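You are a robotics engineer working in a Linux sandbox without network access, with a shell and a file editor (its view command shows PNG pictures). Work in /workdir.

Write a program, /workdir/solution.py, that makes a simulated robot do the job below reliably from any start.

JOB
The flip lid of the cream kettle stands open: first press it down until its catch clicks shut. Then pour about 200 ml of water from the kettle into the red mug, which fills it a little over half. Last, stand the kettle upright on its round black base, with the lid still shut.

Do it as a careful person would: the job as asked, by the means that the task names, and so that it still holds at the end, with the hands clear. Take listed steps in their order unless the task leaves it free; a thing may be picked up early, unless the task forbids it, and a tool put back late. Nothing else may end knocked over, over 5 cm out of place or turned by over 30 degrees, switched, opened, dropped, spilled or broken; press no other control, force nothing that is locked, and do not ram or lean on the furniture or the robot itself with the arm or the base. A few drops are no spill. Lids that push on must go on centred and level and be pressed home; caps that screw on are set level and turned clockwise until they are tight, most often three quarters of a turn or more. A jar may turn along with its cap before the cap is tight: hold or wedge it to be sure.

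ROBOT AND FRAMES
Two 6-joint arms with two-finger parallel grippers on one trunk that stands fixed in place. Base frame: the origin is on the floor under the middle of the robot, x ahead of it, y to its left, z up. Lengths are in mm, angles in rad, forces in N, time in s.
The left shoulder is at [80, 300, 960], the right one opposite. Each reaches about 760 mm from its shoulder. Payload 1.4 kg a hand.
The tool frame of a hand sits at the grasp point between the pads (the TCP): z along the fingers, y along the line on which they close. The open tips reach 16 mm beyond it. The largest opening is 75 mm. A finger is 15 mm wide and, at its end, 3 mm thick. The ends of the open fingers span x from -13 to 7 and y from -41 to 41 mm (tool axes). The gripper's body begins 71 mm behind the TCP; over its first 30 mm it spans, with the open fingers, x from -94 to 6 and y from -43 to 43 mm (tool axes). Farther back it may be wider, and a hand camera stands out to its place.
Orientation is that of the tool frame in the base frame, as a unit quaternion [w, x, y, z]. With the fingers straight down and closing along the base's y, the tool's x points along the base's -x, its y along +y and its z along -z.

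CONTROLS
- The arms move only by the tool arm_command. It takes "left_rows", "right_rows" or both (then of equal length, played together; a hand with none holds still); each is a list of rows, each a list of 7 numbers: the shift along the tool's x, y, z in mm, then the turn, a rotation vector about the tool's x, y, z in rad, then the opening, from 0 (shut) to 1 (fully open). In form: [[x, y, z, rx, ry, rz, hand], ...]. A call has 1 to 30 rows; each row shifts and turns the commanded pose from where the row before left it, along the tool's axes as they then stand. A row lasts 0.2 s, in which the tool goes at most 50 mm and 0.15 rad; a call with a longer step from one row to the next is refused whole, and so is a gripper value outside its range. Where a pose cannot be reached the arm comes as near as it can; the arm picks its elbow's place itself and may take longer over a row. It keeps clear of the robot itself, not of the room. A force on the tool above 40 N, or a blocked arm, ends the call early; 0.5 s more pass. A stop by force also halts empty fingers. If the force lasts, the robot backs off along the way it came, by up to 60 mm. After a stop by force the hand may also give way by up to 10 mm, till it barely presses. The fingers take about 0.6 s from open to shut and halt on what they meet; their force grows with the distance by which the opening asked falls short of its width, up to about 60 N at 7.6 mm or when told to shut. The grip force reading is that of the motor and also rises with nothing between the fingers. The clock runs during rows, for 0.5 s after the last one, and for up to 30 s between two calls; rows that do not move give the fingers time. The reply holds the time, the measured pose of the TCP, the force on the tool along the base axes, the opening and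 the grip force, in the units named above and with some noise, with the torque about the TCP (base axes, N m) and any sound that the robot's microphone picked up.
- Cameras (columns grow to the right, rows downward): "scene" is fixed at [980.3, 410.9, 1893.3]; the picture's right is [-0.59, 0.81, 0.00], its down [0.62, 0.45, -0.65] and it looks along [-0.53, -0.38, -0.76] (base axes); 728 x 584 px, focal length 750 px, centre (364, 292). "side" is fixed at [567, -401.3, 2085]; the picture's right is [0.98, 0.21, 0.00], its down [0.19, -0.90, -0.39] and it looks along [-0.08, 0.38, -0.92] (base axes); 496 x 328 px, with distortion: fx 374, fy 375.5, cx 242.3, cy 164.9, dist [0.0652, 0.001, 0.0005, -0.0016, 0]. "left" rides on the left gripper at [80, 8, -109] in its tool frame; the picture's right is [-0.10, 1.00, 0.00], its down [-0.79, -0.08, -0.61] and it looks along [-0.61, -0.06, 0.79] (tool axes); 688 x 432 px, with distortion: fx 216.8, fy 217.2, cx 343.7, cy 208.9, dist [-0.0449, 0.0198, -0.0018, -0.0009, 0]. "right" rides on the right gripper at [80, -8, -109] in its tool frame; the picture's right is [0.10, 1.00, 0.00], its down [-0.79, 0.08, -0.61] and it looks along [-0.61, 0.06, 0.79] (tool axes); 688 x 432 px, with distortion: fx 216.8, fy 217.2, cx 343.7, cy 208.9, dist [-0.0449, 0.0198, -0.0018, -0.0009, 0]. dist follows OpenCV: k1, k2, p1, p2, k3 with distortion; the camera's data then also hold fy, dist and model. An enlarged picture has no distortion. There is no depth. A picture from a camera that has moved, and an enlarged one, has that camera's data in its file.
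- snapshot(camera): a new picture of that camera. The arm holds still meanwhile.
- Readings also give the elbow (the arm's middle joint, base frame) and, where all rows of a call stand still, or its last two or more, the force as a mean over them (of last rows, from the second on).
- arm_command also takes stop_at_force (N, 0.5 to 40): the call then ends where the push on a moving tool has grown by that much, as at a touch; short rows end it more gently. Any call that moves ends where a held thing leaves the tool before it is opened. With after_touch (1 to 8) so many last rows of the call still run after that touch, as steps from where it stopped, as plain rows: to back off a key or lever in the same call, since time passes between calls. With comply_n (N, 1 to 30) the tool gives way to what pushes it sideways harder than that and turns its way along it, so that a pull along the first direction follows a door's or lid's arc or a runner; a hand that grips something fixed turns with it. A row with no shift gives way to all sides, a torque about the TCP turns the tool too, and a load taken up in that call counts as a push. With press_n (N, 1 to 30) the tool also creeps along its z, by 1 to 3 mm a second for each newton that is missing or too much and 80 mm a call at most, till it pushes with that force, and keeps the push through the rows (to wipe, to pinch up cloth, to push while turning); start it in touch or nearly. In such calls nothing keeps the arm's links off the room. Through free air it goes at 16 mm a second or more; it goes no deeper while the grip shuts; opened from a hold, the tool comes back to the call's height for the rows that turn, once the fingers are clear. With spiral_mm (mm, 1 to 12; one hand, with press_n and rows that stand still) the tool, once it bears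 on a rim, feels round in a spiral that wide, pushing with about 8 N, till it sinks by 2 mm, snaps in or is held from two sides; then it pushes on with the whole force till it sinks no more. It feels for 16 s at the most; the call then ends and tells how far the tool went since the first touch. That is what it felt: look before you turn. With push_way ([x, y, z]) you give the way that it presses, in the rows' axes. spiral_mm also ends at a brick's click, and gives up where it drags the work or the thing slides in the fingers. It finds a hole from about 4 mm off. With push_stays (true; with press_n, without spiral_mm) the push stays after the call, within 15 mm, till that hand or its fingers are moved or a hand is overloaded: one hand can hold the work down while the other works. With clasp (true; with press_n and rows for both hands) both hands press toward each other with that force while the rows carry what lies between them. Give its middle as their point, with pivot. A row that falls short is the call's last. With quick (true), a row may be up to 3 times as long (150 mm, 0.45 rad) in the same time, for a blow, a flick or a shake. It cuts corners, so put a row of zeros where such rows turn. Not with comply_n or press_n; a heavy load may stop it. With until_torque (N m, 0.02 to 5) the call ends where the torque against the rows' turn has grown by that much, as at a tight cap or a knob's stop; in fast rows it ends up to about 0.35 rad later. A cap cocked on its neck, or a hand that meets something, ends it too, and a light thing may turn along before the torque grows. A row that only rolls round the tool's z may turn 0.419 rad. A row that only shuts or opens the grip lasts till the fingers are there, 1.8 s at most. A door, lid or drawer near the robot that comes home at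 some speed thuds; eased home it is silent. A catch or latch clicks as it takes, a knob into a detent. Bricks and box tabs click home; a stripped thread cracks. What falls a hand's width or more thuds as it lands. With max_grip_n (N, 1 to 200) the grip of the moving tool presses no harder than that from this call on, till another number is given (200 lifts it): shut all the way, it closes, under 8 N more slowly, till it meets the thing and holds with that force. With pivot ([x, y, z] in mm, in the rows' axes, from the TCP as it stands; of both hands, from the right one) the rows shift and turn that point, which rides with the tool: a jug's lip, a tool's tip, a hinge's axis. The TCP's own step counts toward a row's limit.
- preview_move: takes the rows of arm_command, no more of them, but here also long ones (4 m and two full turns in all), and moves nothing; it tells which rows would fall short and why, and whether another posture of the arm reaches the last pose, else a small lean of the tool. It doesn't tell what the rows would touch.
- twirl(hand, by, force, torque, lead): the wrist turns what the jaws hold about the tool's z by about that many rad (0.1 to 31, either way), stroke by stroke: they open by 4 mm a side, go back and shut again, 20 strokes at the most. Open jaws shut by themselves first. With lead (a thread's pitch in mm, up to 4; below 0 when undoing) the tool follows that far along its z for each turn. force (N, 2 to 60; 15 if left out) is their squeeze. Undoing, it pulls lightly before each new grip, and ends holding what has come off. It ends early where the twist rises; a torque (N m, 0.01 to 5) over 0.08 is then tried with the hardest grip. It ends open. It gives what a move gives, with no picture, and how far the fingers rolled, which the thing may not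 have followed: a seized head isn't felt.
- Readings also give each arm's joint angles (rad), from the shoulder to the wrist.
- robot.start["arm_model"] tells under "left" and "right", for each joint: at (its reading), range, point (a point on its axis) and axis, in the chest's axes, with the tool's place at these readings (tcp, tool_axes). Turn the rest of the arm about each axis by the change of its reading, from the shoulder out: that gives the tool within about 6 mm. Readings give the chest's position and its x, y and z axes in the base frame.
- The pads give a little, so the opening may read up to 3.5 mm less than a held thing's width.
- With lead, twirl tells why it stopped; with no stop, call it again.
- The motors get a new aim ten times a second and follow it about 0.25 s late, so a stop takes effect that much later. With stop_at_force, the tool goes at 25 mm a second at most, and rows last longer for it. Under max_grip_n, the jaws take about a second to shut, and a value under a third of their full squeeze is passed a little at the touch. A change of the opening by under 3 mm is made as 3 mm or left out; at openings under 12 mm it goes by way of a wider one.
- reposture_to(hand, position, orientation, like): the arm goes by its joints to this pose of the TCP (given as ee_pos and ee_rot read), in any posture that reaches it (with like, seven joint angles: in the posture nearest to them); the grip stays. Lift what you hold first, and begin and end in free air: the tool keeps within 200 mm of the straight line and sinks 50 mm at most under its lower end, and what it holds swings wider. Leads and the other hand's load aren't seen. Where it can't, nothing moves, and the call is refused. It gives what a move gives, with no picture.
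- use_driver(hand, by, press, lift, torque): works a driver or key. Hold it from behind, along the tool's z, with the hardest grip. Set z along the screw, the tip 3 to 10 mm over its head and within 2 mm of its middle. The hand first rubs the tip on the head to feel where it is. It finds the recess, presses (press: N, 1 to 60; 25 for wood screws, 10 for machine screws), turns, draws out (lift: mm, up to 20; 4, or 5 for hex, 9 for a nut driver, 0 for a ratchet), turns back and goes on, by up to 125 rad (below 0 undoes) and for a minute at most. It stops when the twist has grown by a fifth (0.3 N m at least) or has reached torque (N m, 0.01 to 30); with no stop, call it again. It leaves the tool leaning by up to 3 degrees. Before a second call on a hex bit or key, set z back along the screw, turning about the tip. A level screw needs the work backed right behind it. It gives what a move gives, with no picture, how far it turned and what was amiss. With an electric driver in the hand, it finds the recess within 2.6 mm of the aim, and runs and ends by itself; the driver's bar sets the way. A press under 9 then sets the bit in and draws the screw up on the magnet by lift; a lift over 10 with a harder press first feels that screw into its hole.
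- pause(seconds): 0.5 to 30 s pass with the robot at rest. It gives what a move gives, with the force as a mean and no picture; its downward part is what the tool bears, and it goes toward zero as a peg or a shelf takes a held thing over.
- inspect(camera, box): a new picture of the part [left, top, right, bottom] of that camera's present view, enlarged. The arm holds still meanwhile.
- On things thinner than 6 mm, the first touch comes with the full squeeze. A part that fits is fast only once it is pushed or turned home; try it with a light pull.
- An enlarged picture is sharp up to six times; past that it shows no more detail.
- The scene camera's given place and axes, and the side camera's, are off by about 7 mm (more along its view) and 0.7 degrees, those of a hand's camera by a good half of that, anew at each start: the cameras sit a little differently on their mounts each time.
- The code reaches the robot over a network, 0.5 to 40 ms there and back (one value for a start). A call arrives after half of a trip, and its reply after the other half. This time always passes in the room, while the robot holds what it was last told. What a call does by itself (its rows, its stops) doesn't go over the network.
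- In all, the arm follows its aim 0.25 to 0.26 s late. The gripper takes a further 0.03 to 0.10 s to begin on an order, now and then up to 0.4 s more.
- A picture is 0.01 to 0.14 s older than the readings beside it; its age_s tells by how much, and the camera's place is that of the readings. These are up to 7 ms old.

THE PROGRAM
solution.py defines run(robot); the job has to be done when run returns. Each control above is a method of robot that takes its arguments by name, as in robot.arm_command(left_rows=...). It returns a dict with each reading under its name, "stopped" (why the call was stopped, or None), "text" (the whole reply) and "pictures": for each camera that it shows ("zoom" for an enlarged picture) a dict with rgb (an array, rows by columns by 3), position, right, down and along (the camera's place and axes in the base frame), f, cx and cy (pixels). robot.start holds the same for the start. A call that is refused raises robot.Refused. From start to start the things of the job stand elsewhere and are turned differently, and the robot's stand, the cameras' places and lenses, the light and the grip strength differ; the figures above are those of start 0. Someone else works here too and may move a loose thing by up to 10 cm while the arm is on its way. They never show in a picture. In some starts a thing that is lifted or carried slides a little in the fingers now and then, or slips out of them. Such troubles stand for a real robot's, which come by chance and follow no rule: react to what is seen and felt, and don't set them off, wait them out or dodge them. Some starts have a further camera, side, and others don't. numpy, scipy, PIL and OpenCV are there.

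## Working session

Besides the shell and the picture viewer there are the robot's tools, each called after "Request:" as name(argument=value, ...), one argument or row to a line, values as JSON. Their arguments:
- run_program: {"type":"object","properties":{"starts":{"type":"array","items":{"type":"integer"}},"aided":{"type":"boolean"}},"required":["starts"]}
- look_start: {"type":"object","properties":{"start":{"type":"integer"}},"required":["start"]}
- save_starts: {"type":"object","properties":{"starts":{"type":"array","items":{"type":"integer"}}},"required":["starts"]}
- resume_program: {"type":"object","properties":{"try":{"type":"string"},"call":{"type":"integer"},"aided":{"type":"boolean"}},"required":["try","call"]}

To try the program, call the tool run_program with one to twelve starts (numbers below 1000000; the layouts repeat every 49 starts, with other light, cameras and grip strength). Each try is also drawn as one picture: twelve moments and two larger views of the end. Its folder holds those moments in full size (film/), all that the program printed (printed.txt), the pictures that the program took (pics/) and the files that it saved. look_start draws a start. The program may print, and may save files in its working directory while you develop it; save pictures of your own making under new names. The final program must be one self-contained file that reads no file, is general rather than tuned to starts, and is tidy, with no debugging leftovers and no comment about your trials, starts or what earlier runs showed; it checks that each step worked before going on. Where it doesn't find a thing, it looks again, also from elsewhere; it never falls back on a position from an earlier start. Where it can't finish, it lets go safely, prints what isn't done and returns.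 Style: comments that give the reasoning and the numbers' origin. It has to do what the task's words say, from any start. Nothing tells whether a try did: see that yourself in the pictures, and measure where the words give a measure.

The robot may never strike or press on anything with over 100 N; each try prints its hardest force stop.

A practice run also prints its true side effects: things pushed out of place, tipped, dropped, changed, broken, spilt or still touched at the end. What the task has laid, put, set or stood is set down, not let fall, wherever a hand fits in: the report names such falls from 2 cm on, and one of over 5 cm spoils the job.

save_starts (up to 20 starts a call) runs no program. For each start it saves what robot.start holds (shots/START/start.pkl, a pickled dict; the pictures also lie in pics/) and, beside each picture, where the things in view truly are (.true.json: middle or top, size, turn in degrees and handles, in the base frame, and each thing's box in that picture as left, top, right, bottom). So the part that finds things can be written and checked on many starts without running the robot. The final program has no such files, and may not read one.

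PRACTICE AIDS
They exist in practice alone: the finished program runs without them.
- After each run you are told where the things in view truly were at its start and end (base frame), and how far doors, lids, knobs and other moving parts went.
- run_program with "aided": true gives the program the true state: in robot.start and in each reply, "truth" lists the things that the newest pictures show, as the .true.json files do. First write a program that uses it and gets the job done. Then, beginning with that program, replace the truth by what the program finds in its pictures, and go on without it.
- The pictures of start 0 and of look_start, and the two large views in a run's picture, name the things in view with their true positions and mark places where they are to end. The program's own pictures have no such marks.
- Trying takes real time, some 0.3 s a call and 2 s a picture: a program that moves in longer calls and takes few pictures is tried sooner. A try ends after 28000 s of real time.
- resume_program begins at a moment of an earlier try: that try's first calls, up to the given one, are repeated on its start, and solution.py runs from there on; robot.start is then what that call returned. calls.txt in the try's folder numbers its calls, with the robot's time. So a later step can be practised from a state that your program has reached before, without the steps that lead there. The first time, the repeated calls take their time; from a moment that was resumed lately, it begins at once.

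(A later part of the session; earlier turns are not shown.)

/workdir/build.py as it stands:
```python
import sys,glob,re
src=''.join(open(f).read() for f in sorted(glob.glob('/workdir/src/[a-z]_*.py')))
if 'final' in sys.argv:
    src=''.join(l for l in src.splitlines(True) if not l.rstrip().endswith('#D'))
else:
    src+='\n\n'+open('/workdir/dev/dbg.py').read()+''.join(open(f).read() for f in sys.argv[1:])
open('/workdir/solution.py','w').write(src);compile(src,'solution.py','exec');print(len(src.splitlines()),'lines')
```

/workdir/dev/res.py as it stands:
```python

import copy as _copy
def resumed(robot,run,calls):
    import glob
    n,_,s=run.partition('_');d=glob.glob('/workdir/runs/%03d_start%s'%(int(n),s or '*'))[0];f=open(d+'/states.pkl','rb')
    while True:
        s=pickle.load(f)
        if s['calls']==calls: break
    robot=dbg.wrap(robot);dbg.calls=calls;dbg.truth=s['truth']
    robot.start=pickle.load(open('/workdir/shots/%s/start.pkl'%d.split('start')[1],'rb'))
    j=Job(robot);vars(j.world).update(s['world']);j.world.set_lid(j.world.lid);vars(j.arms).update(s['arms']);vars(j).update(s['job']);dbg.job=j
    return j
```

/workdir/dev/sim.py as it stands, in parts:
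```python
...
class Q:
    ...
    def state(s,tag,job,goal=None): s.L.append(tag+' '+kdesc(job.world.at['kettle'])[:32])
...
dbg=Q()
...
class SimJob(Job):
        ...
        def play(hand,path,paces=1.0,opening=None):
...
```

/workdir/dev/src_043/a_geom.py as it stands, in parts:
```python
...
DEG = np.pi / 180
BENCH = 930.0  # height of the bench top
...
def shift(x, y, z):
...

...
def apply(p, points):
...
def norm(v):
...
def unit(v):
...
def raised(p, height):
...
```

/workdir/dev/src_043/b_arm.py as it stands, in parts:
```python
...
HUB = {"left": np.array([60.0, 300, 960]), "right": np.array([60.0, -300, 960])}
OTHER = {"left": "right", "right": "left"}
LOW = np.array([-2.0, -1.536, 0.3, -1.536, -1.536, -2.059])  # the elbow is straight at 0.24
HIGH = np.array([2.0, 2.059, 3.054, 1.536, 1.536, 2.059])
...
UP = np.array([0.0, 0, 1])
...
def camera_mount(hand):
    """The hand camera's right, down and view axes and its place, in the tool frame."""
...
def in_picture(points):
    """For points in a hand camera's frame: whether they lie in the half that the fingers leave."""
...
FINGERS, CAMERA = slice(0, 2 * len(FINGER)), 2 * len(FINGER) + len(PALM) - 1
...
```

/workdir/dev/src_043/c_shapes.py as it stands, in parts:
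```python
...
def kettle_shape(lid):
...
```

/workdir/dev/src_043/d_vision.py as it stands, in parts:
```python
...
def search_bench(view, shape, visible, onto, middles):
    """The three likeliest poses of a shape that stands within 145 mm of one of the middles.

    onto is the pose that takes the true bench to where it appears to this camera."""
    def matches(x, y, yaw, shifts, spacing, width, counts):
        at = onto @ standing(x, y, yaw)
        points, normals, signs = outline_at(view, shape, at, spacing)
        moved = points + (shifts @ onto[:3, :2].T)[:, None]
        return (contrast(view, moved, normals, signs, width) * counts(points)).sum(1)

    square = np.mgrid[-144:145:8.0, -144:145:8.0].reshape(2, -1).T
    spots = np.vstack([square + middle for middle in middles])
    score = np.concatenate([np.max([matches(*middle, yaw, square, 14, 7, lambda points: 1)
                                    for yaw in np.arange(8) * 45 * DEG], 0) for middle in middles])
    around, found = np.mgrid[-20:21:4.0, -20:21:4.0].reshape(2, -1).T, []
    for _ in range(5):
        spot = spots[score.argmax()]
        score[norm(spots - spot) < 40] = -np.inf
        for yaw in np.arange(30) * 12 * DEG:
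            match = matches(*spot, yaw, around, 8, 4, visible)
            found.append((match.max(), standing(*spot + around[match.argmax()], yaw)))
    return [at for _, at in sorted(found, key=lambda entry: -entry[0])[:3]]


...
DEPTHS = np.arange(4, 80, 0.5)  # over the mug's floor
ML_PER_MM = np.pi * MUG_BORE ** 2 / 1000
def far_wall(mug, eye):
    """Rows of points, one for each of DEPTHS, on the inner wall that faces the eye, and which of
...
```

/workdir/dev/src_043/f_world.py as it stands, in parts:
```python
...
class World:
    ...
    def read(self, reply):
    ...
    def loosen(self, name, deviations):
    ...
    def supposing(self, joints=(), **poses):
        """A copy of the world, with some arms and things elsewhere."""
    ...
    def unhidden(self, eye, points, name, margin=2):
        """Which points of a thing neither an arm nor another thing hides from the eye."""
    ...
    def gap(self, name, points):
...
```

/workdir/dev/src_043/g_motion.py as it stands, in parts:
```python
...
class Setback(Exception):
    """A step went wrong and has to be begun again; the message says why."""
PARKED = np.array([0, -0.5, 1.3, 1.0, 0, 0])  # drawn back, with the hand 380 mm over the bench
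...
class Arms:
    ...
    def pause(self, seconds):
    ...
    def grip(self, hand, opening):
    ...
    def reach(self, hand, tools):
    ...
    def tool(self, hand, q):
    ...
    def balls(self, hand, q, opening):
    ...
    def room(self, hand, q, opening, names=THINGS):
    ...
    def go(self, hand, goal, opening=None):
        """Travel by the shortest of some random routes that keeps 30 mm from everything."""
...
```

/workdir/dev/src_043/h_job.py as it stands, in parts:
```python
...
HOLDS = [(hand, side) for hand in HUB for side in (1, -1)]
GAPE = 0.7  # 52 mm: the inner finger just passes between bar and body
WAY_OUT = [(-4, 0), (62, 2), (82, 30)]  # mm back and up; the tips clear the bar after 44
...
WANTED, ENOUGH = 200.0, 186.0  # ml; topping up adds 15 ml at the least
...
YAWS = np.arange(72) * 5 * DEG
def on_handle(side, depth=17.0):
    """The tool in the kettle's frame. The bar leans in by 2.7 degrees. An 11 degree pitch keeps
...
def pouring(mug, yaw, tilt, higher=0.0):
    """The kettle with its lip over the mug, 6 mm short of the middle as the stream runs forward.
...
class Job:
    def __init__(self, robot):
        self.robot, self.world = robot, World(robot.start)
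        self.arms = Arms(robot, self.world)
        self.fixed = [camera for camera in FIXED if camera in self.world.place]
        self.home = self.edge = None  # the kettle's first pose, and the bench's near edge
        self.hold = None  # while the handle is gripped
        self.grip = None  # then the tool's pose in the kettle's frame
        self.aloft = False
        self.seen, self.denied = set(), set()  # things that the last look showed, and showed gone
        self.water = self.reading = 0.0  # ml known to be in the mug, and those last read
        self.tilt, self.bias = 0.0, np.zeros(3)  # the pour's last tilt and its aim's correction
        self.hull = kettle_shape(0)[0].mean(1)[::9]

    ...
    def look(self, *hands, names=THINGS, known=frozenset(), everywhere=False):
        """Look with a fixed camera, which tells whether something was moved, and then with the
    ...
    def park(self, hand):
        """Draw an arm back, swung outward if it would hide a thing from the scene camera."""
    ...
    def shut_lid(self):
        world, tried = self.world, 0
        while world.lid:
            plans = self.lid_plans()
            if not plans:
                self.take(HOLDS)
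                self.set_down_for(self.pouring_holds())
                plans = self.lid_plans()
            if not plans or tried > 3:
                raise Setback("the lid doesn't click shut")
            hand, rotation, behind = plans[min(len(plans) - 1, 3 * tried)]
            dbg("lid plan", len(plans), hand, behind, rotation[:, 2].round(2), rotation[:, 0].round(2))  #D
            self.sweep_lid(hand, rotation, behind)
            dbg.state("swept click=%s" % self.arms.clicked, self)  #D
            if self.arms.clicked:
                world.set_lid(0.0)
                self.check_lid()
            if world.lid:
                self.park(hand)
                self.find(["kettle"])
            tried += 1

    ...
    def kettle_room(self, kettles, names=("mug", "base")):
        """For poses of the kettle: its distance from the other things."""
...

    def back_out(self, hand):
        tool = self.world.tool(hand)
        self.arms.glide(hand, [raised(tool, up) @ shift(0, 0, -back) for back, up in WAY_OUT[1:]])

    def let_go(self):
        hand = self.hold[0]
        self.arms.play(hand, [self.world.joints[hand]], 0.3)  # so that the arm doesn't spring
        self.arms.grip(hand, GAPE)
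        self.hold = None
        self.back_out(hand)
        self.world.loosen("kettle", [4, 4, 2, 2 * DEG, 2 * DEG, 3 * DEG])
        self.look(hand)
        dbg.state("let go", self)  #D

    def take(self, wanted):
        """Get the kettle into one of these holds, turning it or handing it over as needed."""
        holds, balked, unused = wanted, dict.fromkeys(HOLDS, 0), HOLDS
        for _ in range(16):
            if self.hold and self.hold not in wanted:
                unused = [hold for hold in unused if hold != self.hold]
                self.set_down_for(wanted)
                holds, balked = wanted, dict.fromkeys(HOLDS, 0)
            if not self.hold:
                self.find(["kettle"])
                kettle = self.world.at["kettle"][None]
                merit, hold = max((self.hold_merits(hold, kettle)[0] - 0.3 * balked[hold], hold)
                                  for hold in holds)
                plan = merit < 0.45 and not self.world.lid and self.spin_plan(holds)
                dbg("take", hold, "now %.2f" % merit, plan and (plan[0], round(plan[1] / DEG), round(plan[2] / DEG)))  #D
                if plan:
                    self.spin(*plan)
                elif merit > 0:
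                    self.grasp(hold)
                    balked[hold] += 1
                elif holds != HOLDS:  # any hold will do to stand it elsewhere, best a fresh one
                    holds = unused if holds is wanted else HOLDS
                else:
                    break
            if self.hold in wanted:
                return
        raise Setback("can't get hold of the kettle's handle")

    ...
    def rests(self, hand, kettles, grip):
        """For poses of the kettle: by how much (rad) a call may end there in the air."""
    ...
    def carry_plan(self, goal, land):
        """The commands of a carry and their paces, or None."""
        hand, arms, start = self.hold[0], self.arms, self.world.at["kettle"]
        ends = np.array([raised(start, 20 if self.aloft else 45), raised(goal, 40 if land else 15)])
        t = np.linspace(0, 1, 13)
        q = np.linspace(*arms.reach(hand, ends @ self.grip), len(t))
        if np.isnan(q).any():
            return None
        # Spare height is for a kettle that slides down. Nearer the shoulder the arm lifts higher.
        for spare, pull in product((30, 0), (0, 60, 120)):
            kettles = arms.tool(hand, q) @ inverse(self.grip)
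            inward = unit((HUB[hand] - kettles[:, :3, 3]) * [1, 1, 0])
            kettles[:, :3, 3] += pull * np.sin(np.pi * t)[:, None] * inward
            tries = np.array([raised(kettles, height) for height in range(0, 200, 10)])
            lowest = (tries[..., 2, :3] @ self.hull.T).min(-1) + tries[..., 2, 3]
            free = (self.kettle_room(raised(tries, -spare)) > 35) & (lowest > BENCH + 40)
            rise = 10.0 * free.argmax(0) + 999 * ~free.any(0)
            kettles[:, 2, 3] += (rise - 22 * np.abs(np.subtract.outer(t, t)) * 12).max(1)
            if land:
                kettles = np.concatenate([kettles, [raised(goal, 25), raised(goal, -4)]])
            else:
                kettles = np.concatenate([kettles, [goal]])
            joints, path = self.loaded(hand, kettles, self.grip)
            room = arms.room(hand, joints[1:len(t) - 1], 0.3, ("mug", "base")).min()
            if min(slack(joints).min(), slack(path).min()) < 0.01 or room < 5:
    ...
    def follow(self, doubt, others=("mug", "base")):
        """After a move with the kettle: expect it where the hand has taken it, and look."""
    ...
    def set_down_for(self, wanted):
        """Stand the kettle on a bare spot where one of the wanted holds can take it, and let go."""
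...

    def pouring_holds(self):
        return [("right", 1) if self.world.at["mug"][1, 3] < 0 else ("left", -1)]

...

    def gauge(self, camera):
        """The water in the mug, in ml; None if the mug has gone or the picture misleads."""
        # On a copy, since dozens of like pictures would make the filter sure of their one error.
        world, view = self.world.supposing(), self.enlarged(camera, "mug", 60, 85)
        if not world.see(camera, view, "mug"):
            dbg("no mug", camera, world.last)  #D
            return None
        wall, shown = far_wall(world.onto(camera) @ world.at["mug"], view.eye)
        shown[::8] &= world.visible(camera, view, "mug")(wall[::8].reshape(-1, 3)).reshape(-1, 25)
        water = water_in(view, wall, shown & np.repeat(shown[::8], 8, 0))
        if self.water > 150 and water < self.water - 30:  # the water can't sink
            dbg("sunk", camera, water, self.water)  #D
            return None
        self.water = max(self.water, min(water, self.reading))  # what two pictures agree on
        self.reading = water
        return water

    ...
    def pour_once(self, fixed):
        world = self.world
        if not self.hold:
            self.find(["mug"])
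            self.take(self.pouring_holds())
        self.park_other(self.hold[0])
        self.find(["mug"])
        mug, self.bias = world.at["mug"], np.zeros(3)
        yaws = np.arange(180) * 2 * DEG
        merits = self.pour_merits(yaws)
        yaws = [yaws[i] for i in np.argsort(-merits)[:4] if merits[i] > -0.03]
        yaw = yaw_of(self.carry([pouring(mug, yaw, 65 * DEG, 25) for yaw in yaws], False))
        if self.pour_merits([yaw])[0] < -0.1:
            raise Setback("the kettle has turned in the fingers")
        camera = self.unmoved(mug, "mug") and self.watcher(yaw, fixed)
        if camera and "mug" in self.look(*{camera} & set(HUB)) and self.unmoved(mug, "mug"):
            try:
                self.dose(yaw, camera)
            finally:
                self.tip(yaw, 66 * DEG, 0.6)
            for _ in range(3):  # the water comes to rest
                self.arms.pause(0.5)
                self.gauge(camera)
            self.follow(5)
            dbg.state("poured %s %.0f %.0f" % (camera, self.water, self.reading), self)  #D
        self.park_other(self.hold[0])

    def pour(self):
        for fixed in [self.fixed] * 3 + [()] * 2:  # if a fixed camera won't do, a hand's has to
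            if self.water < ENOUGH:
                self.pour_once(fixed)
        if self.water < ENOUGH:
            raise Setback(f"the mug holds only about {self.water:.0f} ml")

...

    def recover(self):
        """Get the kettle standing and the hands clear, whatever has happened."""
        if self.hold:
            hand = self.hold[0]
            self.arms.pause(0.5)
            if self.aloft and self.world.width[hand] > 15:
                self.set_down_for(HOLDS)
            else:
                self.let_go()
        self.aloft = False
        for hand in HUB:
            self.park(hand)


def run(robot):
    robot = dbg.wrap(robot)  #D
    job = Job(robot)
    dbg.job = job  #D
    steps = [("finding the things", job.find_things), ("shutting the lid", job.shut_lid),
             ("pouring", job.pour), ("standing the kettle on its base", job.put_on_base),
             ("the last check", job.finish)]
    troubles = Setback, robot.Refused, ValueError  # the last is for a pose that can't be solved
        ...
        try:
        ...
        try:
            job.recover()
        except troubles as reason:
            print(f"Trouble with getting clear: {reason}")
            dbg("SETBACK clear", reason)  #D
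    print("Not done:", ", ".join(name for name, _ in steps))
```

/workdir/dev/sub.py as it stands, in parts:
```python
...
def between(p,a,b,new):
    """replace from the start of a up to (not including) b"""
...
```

```bash
cd /workdir && python - <<'E'
from dev.sub import *
H='src/h_job.py'
between(H,"    def pouring_holds(self):","    def gauge(self, camera):",'''    def pouring_holds(self, fixed):
        """The hand on the mug's side. With the kettle toward the robot's middle, it is never
        carried over the mug; that is given up only if it would hide the water from every camera."""
        hand, inner = ("right", -1) if self.world.at["mug"][1, 3] < 0 else ("left", 1)
        merits = self.pour_merits(hand, on_handle(inner), YAWS)
        fine = merits.max() > 0.03
        fine = fine and self.vantage(hand, on_handle(inner), YAWS[merits.argmax()], fixed)[0] >= 13
        return [(hand, inner if fine else -inner)]

    def pour_merits(self, hand, grip, yaws):
        """For ways to face the mug: about 0 or more where every tilt of the pour is a rest."""
        kettles = np.array([[pouring(self.world.at["mug"], yaw, tilt * DEG, higher) for yaw in yaws]
                            for tilt, higher in ((66, 25), (74, 0), (94, 0))])
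        merits = self.rests(hand, kettles, grip).min(0)
        merits[self.kettle_room(kettles[0], ["base"]) < 30] = -1
        dbg("pour", merits.max().round(3), yaws[merits.argmax()] / DEG)  #D
        return merits

    def vantage(self, hand, grip, yaw, fixed):
        """Where the water will be seen from, past the kettle: how many of the wall's 25 columns
        show, the camera (a fixed one, or else the free hand's) and the free arm's posture."""
        world, arms, free, mug = self.world, self.arms, OTHER[hand], self.world.at["mug"]
        kettles = np.array([pouring(mug, yaw, tilt * DEG) for tilt in (76, 88)])
        joints = arms.reach(hand, kettles @ grip)

        def sight(eye, posture):
            rows = np.searchsorted(DEPTHS * ML_PER_MM, [140, WANTED])
            wall, shown = (part[rows] for part in far_wall(mug, eye))
            for kettle, q in zip(kettles, joints):
                then = world.supposing({hand: q, free: posture}, kettle=kettle)
                shown &= then.unhidden(eye, wall.reshape(-1, 3), "mug", 5).reshape(2, -1)
            return min(shown.sum(1).min(), 18)  # more is no better

        options = [(sight(world.place[camera][:3, 3], PARKED), camera, None) for camera in fixed]
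        if max(options, default=[0])[0] < 13:
            postures = arms.chance.uniform(LOW + 0.15, HIGH - 0.15, (250000, 6))
            postures[:, 0] = np.abs(postures[:, 0]) * -0.75 * np.sign(HUB[free][1])
            postures = postures[postures[:, 1:3].sum(1) < 2.8]
            cameras = arms.tool(free, postures) @ camera_mount(free)
            toward = apply(mug, 80 * UP) - cameras[:, :3, 3]
            steep = np.arcsin(-unit(toward)[:, 2]) / DEG
            local = np.einsum("kij,ki->kj", cameras[:, :3, :3], toward)
            good = np.flatnonzero((np.abs(steep - 48) < 12) & in_picture(local + [0, 70, 0])
                                  & in_picture(local - [0, 70, 70]) & (norm(toward) < 650))
            good = good[arms.room(free, postures[good], 1) > 60]
            nearest = good[np.argsort(norm(toward[good]) + 60 * norm(postures[good, 4:]))[:150]]
            options += [(sight(cameras[i, :3, 3], postures[i]), free, postures[i]) for i in nearest]
        best = max(options, key=lambda option: option[0], default=(0, None, None))
        dbg("vantage", *best[:2])  #D
        return best

    def watcher(self, yaw, fixed):
        sight, camera, posture = self.vantage(self.hold[0], self.grip, yaw, fixed)
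        if sight < 8 or camera in HUB and not self.arms.go(camera, posture):
            raise Setback("no camera can see into the mug")
        return camera

''')
sub(H,
("self.set_down_for(self.pouring_holds())","self.set_down_for(self.pouring_holds(self.fixed))"),
("self.take(self.pouring_holds())","self.take(self.pouring_holds(fixed))"),
("        merits = self.pour_merits(yaws)\n","        merits = self.pour_merits(self.hold[0], self.grip, yaws)\n"),
("if self.pour_merits([yaw])[0] < -0.1:","if self.pour_merits(self.hold[0], self.grip, [yaw])[0] < -0.1:"),
('''        for fixed in [self.fixed] * 3 + [()] * 2:  # if a fixed camera won't do, a hand's has to
            if self.water < ENOUGH:
                self.pour_once(fixed)
''','''        for _ in range(5):
            if self.water < ENOUGH:  # if a fixed camera won't do three times, a hand's has to
                self.pour_once(self.fixed if self.pours < 3 else ())
                self.pours += 1
'''),
("        self.hull = kettle_shape(0)","        self.pours = 0\n        self.hull = kettle_shape(0)"),
('''        # Spare height is for a kettle that slides down. Nearer the shoulder the arm lifts higher.
        for spare, pull in product((30, 0), (0, 60, 120)):''',
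'''        # Spare height is for a kettle that slides down and swings; the base is low and takes a
        # touch. Nearer the shoulder the arm lifts higher.
        for spare, pull in product((70, 30, 0), (0, 60, 120)):'''),
('''            free = (self.kettle_room(raised(tries, -spare)) > 35) & (lowest > BENCH + 40)
''','''            free = self.kettle_room(raised(tries, -spare), ["mug"]) > 35
            free &= self.kettle_room(raised(tries, -min(spare, 30)), ["base"]) > 35
            free &= lowest > BENCH + 40
'''),
)
between(H,"    def back_out(self, hand):","    def take(self, wanted):",'''    def back_out(self, hand):
        """Draw the open fingers out of the loop, and rise only once they are seen to be clear:
        a kettle that was held askew rights itself, and its handle follows them."""
        arms, world = self.arms, self.world

        def draw(back, up):
            q = arms.reach(hand, raised(world.tool(hand), up) @ shift(0, 0, -back))
            if not np.isnan(q).any():
                arms.play(hand, [np.clip(q, LOW + 0.02, HIGH - 0.02)], 0.5)

        for back in (WAY_OUT[1][0], 40, 40):
            draw(back, 2)
            world.loosen("kettle", [4, 4, 2, 2 * DEG, 2 * DEG, 3 * DEG])
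            self.look(hand)
            centres, radii = world.balls(hand)
            dbg("fingers clear by %.0f" % (world.gap("kettle", centres) - radii)[FINGERS].min())  #D
            if (world.gap("kettle", centres) - radii)[FINGERS].min() > 6:
                break
        draw(*np.subtract(WAY_OUT[2], WAY_OUT[1]))

    def let_go(self):
        hand = self.hold[0]
        self.arms.play(hand, [self.world.joints[hand]], 0.3)  # so that the arm doesn't spring
        self.arms.grip(hand, GAPE)
        self.hold, self.aloft = None, False
        self.back_out(hand)
        dbg.state("let go", self)  #D

''')
between(H,"    def recover(self):","\n\ndef run(robot):",'''    def recover(self):
        """Get the kettle standing and the hands clear, whatever has happened."""
        if self.hold:
            self.arms.pause(0.5)
            if self.aloft and self.world.width[self.hold[0]] > 15:
                self.set_down_for(HOLDS)
            else:
                self.let_go()
        for hand in HUB:
            self.park(hand)
''')
sub(H,('''        try:
            job.recover()
        except troubles as reason:
            print(f"Trouble with getting clear: {reason}")
            dbg("SETBACK clear", reason)  #D
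''','''        for _ in range(2):  # setting the kettle down may itself go wrong
            try:
                job.recover()
                break
            except troubles as reason:
                print(f"Trouble with getting clear: {reason}")
                dbg("SETBACK clear", reason)  #D
'''))
E
python build.py && time python dev/sim.py '[0]'; python dev/sim.py one 1 0 1 | cut -c1-150
```

```text
1862 lines
39 failed 0 {'grasp': np.float64(1.59), 'spin': np.float64(0.92), 'carry': np.float64(2.59), 'look': np.float64(32.44)} t 4
found [ 557. -112.  930.] yaw 164.0 ti
lid plan 131 right True [ 0.75  0.63 -0.21] [ 0.64 -0.77 -0.  ]
approach ['base', 'kettle', 'mug'] [ 557. -112.  930.] yaw 164.0 ti
swept click=True [ 557. -112.  930.] yaw 164.0 ti
pour 0.101 145.0
vantage 13 left
take ('right', -1) now 1.00 False
approach ['base', 'kettle', 'mug'] [ 557. -112.  930.] yaw 164.0 ti
grasp w 21.0 slid -3 [ 557. -112.  930.] yaw 164.0 ti
pour 0.129 144.0
carried [ 439. -189. 1084.] yaw 144.0 ti
pour 0.129 144.0
vantage 13 left
poured left 203 0 [ 439. -189. 1061.] yaw 144.0 ti
seat [ 110.3  330.3 -114.5]
base {('left', 1): np.float64(0.86), ('left', -1): np.float64(1.0), ('right', 1): np.float64(0.89), ('right', -1): np.float64(0.87)}
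carried [549. 141. 946.] yaw -169.0 tilt
seat [-0.3  0.3  0. ]
seated? [-0.3  0.3  0. ] lean 0.0 True
fingers clear by 20
let go [549. 141. 946.] yaw -169.0 tilt
end [-0.3  0.3  0. ] [549. 141. 946.] yaw -169.0 tilt
seated? [-0.3  0.3  0. ] lean 0.0 False
{'kettle': ([557.0, -112.0], 164), 'mug': ([614.0, -317.0], 138), 'base': ([549.0, 141.0], -131)} 60.458984388268334 19
((1, 0, 1), 0, {'grasp': 1, 'spin': 0, 'carry': 2, 'look': 21}, [], np.float64(60.458984388268334), 3.5925748348236084)
real	1m13.114s
user	2m11.065s
sys	0m10.217s
```

```bash
cd /workdir
ls shots | tr '\n' ' '; cat > dev/x.py <<'E'
def finish_from(j, steps):
    for _ in range(8):
        try:
            while steps:
                steps[0]()
                steps.pop(0)
            return print("Done")
        except (Setback, j.robot.Refused) as reason:
            print("Trouble", reason); dbg("SETBACK", reason)
        for _ in range(2):
            try:
                j.recover();break
            except (Setback, j.robot.Refused) as reason:
                print("Trouble clear", reason); dbg("SETBACK clear", reason)
def run(robot):
    j=resumed(robot,'43_101',245)
    j.world.read(robot.pause(seconds=0.5))
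    def first():
        j.follow(10);raise Setback('stopped')
    once=[first]
    finish_from(j,[lambda:once and once.pop()(),j.put_on_base,j.finish])
E
python build.py dev/res.py dev/x.py
```

```text
0 1 10 1003 1012 11 12 13 14 15 16 17 18 19 2 20 21 22 23 24 25 26 27 28 29 3 30 31 32 33 34 35 36 37 38 4 490002 490021 490036 49005 49017 4903 49030 4911 4920 5 6 7 76 8 9 980011 980025 981 985 990 1895 lines
```

Request:
save_starts(
  starts=[101],
)

```text
shots/101: start.pkl, pics/000_scene.true.json, pics/000_right.true.json, pics/000_left.true.json, pics/000_side.true.json
```

Request:
resume_program(
  try="043_start101",
  call=244,
)

```text
start 101: the program ran to its end; ended at 288 s after 73 calls; force stops 0; side effects: none; picture: runs/045_start101/film.png
truly, at the start (base frame, mm): kettle lid middle [655.0, -59.0, 1186.0], turned to 81.8 degrees (shut 0.0, open 82.0); kettle middle [633.0, -61.0, 1028.0], turned 5.0 degrees; mug middle [426.0, -212.0, 977.0], turned -83.0 degrees; kettle base middle [585.0, 187.0, 942.0], turned 48.0 degrees; battery pack middle [542.0, 594.0, 966.0], turned 138.0 degrees; assembly bench third drawer middle [556.0, 200.0, 762.0], slid to 0.0 (shut 0.0, open 379.0); cordless drill pack right latch middle [575.0, 571.0, 1000.0], turned to -0.0 degrees (shut 0.0, open 8.0); bench sponge middle [650.0, -450.0, 945.0]; assembly bench fourth drawer middle [556.0, -400.0, 762.0], slid to 0.0 (shut 0.0, open 379.0)
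truly, at the end (base frame, mm): kettle lid middle [587.0, 182.0, 1146.0], turned to -0.0 degrees (shut 0.0, open 82.0); kettle middle [574.0, 159.0, 1044.0], turned -119.0 degrees; mug middle [426.0, -212.0, 977.0], turned -83.0 degrees; kettle base middle [586.0, 187.0, 942.0], turned 57.0 degrees; kettle switch middle [479.0, 184.0, 968.0], turned to 0.0 degrees (shut 0.0, open 14.0)
truly, parts that move: kettle lid turns from 0 (shut) to 82 (open) degrees: 81.8 at the start, -0 to 81.8 on the way, -0 at the end; assembly bench third drawer slides from 0 (shut) to 379 (open) mm: 0 at the start, 0 to 0 on the way, 0 at the end; cordless drill pack right latch turns from 0 (shut) to 8 (open) degrees: -0 at the start, -0 to -0 on the way, -0 at the end; assembly bench fourth drawer slides from 0 (shut) to 379 (open) mm: 0 at the start, 0 to 0 on the way, 0 at the end; kettle switch turns from 0 (shut) to 14 (open) degrees: 0 at the start, 0 to 0 on the way, 0 at the end; drilling jig clamp turns from 0 (shut) to 90 (open) degrees: -0 at the start, -0 to -0 on the way, -0 at the end; drilling jig wing screw turns from 0 (shut) to 1440 (open) degrees: 0 at the start, 0 to 0 on the way, 0 at the end; fuse tester test button slides from 0 (shut) to 5 (open) mm: -0 at the start, -0 to -0 on the way, -0 at the end
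Trouble stopped
Done
```

```bash
cd /workdir && cat runs/045_start101/dbg.txt | cut -c1-170 && python build.py
```

```text
249 207s doubt False [False, False]
249 207s searched left kettle True
249 207s SETBACK stopped
254 228s   miss scene kettle [383.     0.18   6.9 ]
254 228s refit False
254 228s searched scene kettle True [562. 123.]
256 234s fingers clear by -12
260 237s fingers clear by -4
264 240s fingers clear by 26
265 242s let go [567. 125. 947.] yaw -151.9 tilt -0.7 side 0.0
268 244s seat [22.9 53.9 -1.8]
268 244s base {('left', 1): np.float64(1.0), ('left', -1): np.float64(1.0), ('right', 1): np.float64(0.5), ('right', -1): np.float64(0.5)}
269 244s take ('left', 1) now 1.00 False
273 250s approach ['kettle', 'mug'] [568. 125. 948.] yaw -151.9 tilt -0.7 side -0.1
288 260s grasp w 20.2 slid -6 [567. 125. 950.] yaw -152.3 tilt -1.3 side -0.1 grip [-1.5  5.1 -2.9 -0.1 -1.3  0.3]
289 260s seat [23.8 53.4 -4.4]
289 260s base {('left', 1): np.float64(1.0), ('left', -1): np.float64(1.0), ('right', 1): np.float64(0.48), ('right', -1): np.float64(0.48)}
291 268s    dq [ 0.1 -0.3 -0.3  1.9  0.2  0.8] model [ 0.   3.9  3.4 12.6 -1.4 -6. ] q [-22.  15. 109. -18.  -8.  -0.]
295 269s carried [588. 183. 947.] yaw -119.8 tilt -0.5 side -0.6 off [-2.9  4.6  0.8  0.7  0.3  0.2] grip [-1.4  6.1 -2.7 -0.5 -1.4  0.3]
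295 269s seat [ 2.8 -4.6 -0.8]
297 269s seated? [ 3.9 -4.6 -2.8] lean 0.8 True
302 276s hop [593. 180. 947.] yaw -119.5 tilt -0.7 side -0.6 off [-1.3  4.9  1.3  0.9  0.2  0.3] grip [-1.   6.3 -2.5 -0.4 -1.2  0.3]
302 276s seat [-1.4 -1.7 -1.3]
304 276s seated? [-1.4 -1.5 -2.6] lean 0.8 True
310 282s fingers clear by 17
311 283s let go [594. 180. 946.] yaw -118.5 tilt -0.6 side 0.3
314 286s end [-2.  -1.5 -0. ] [594. 180. 946.] yaw -118.5 tilt -0.6 side 0.2
316 286s   miss side base [57.    0.4   5.21]
316 286s refit True
316 286s seated? [ 0.9  3.5 -1.7] lean 0.7 False
317 286s lid edges 70 15
1862 lines
```

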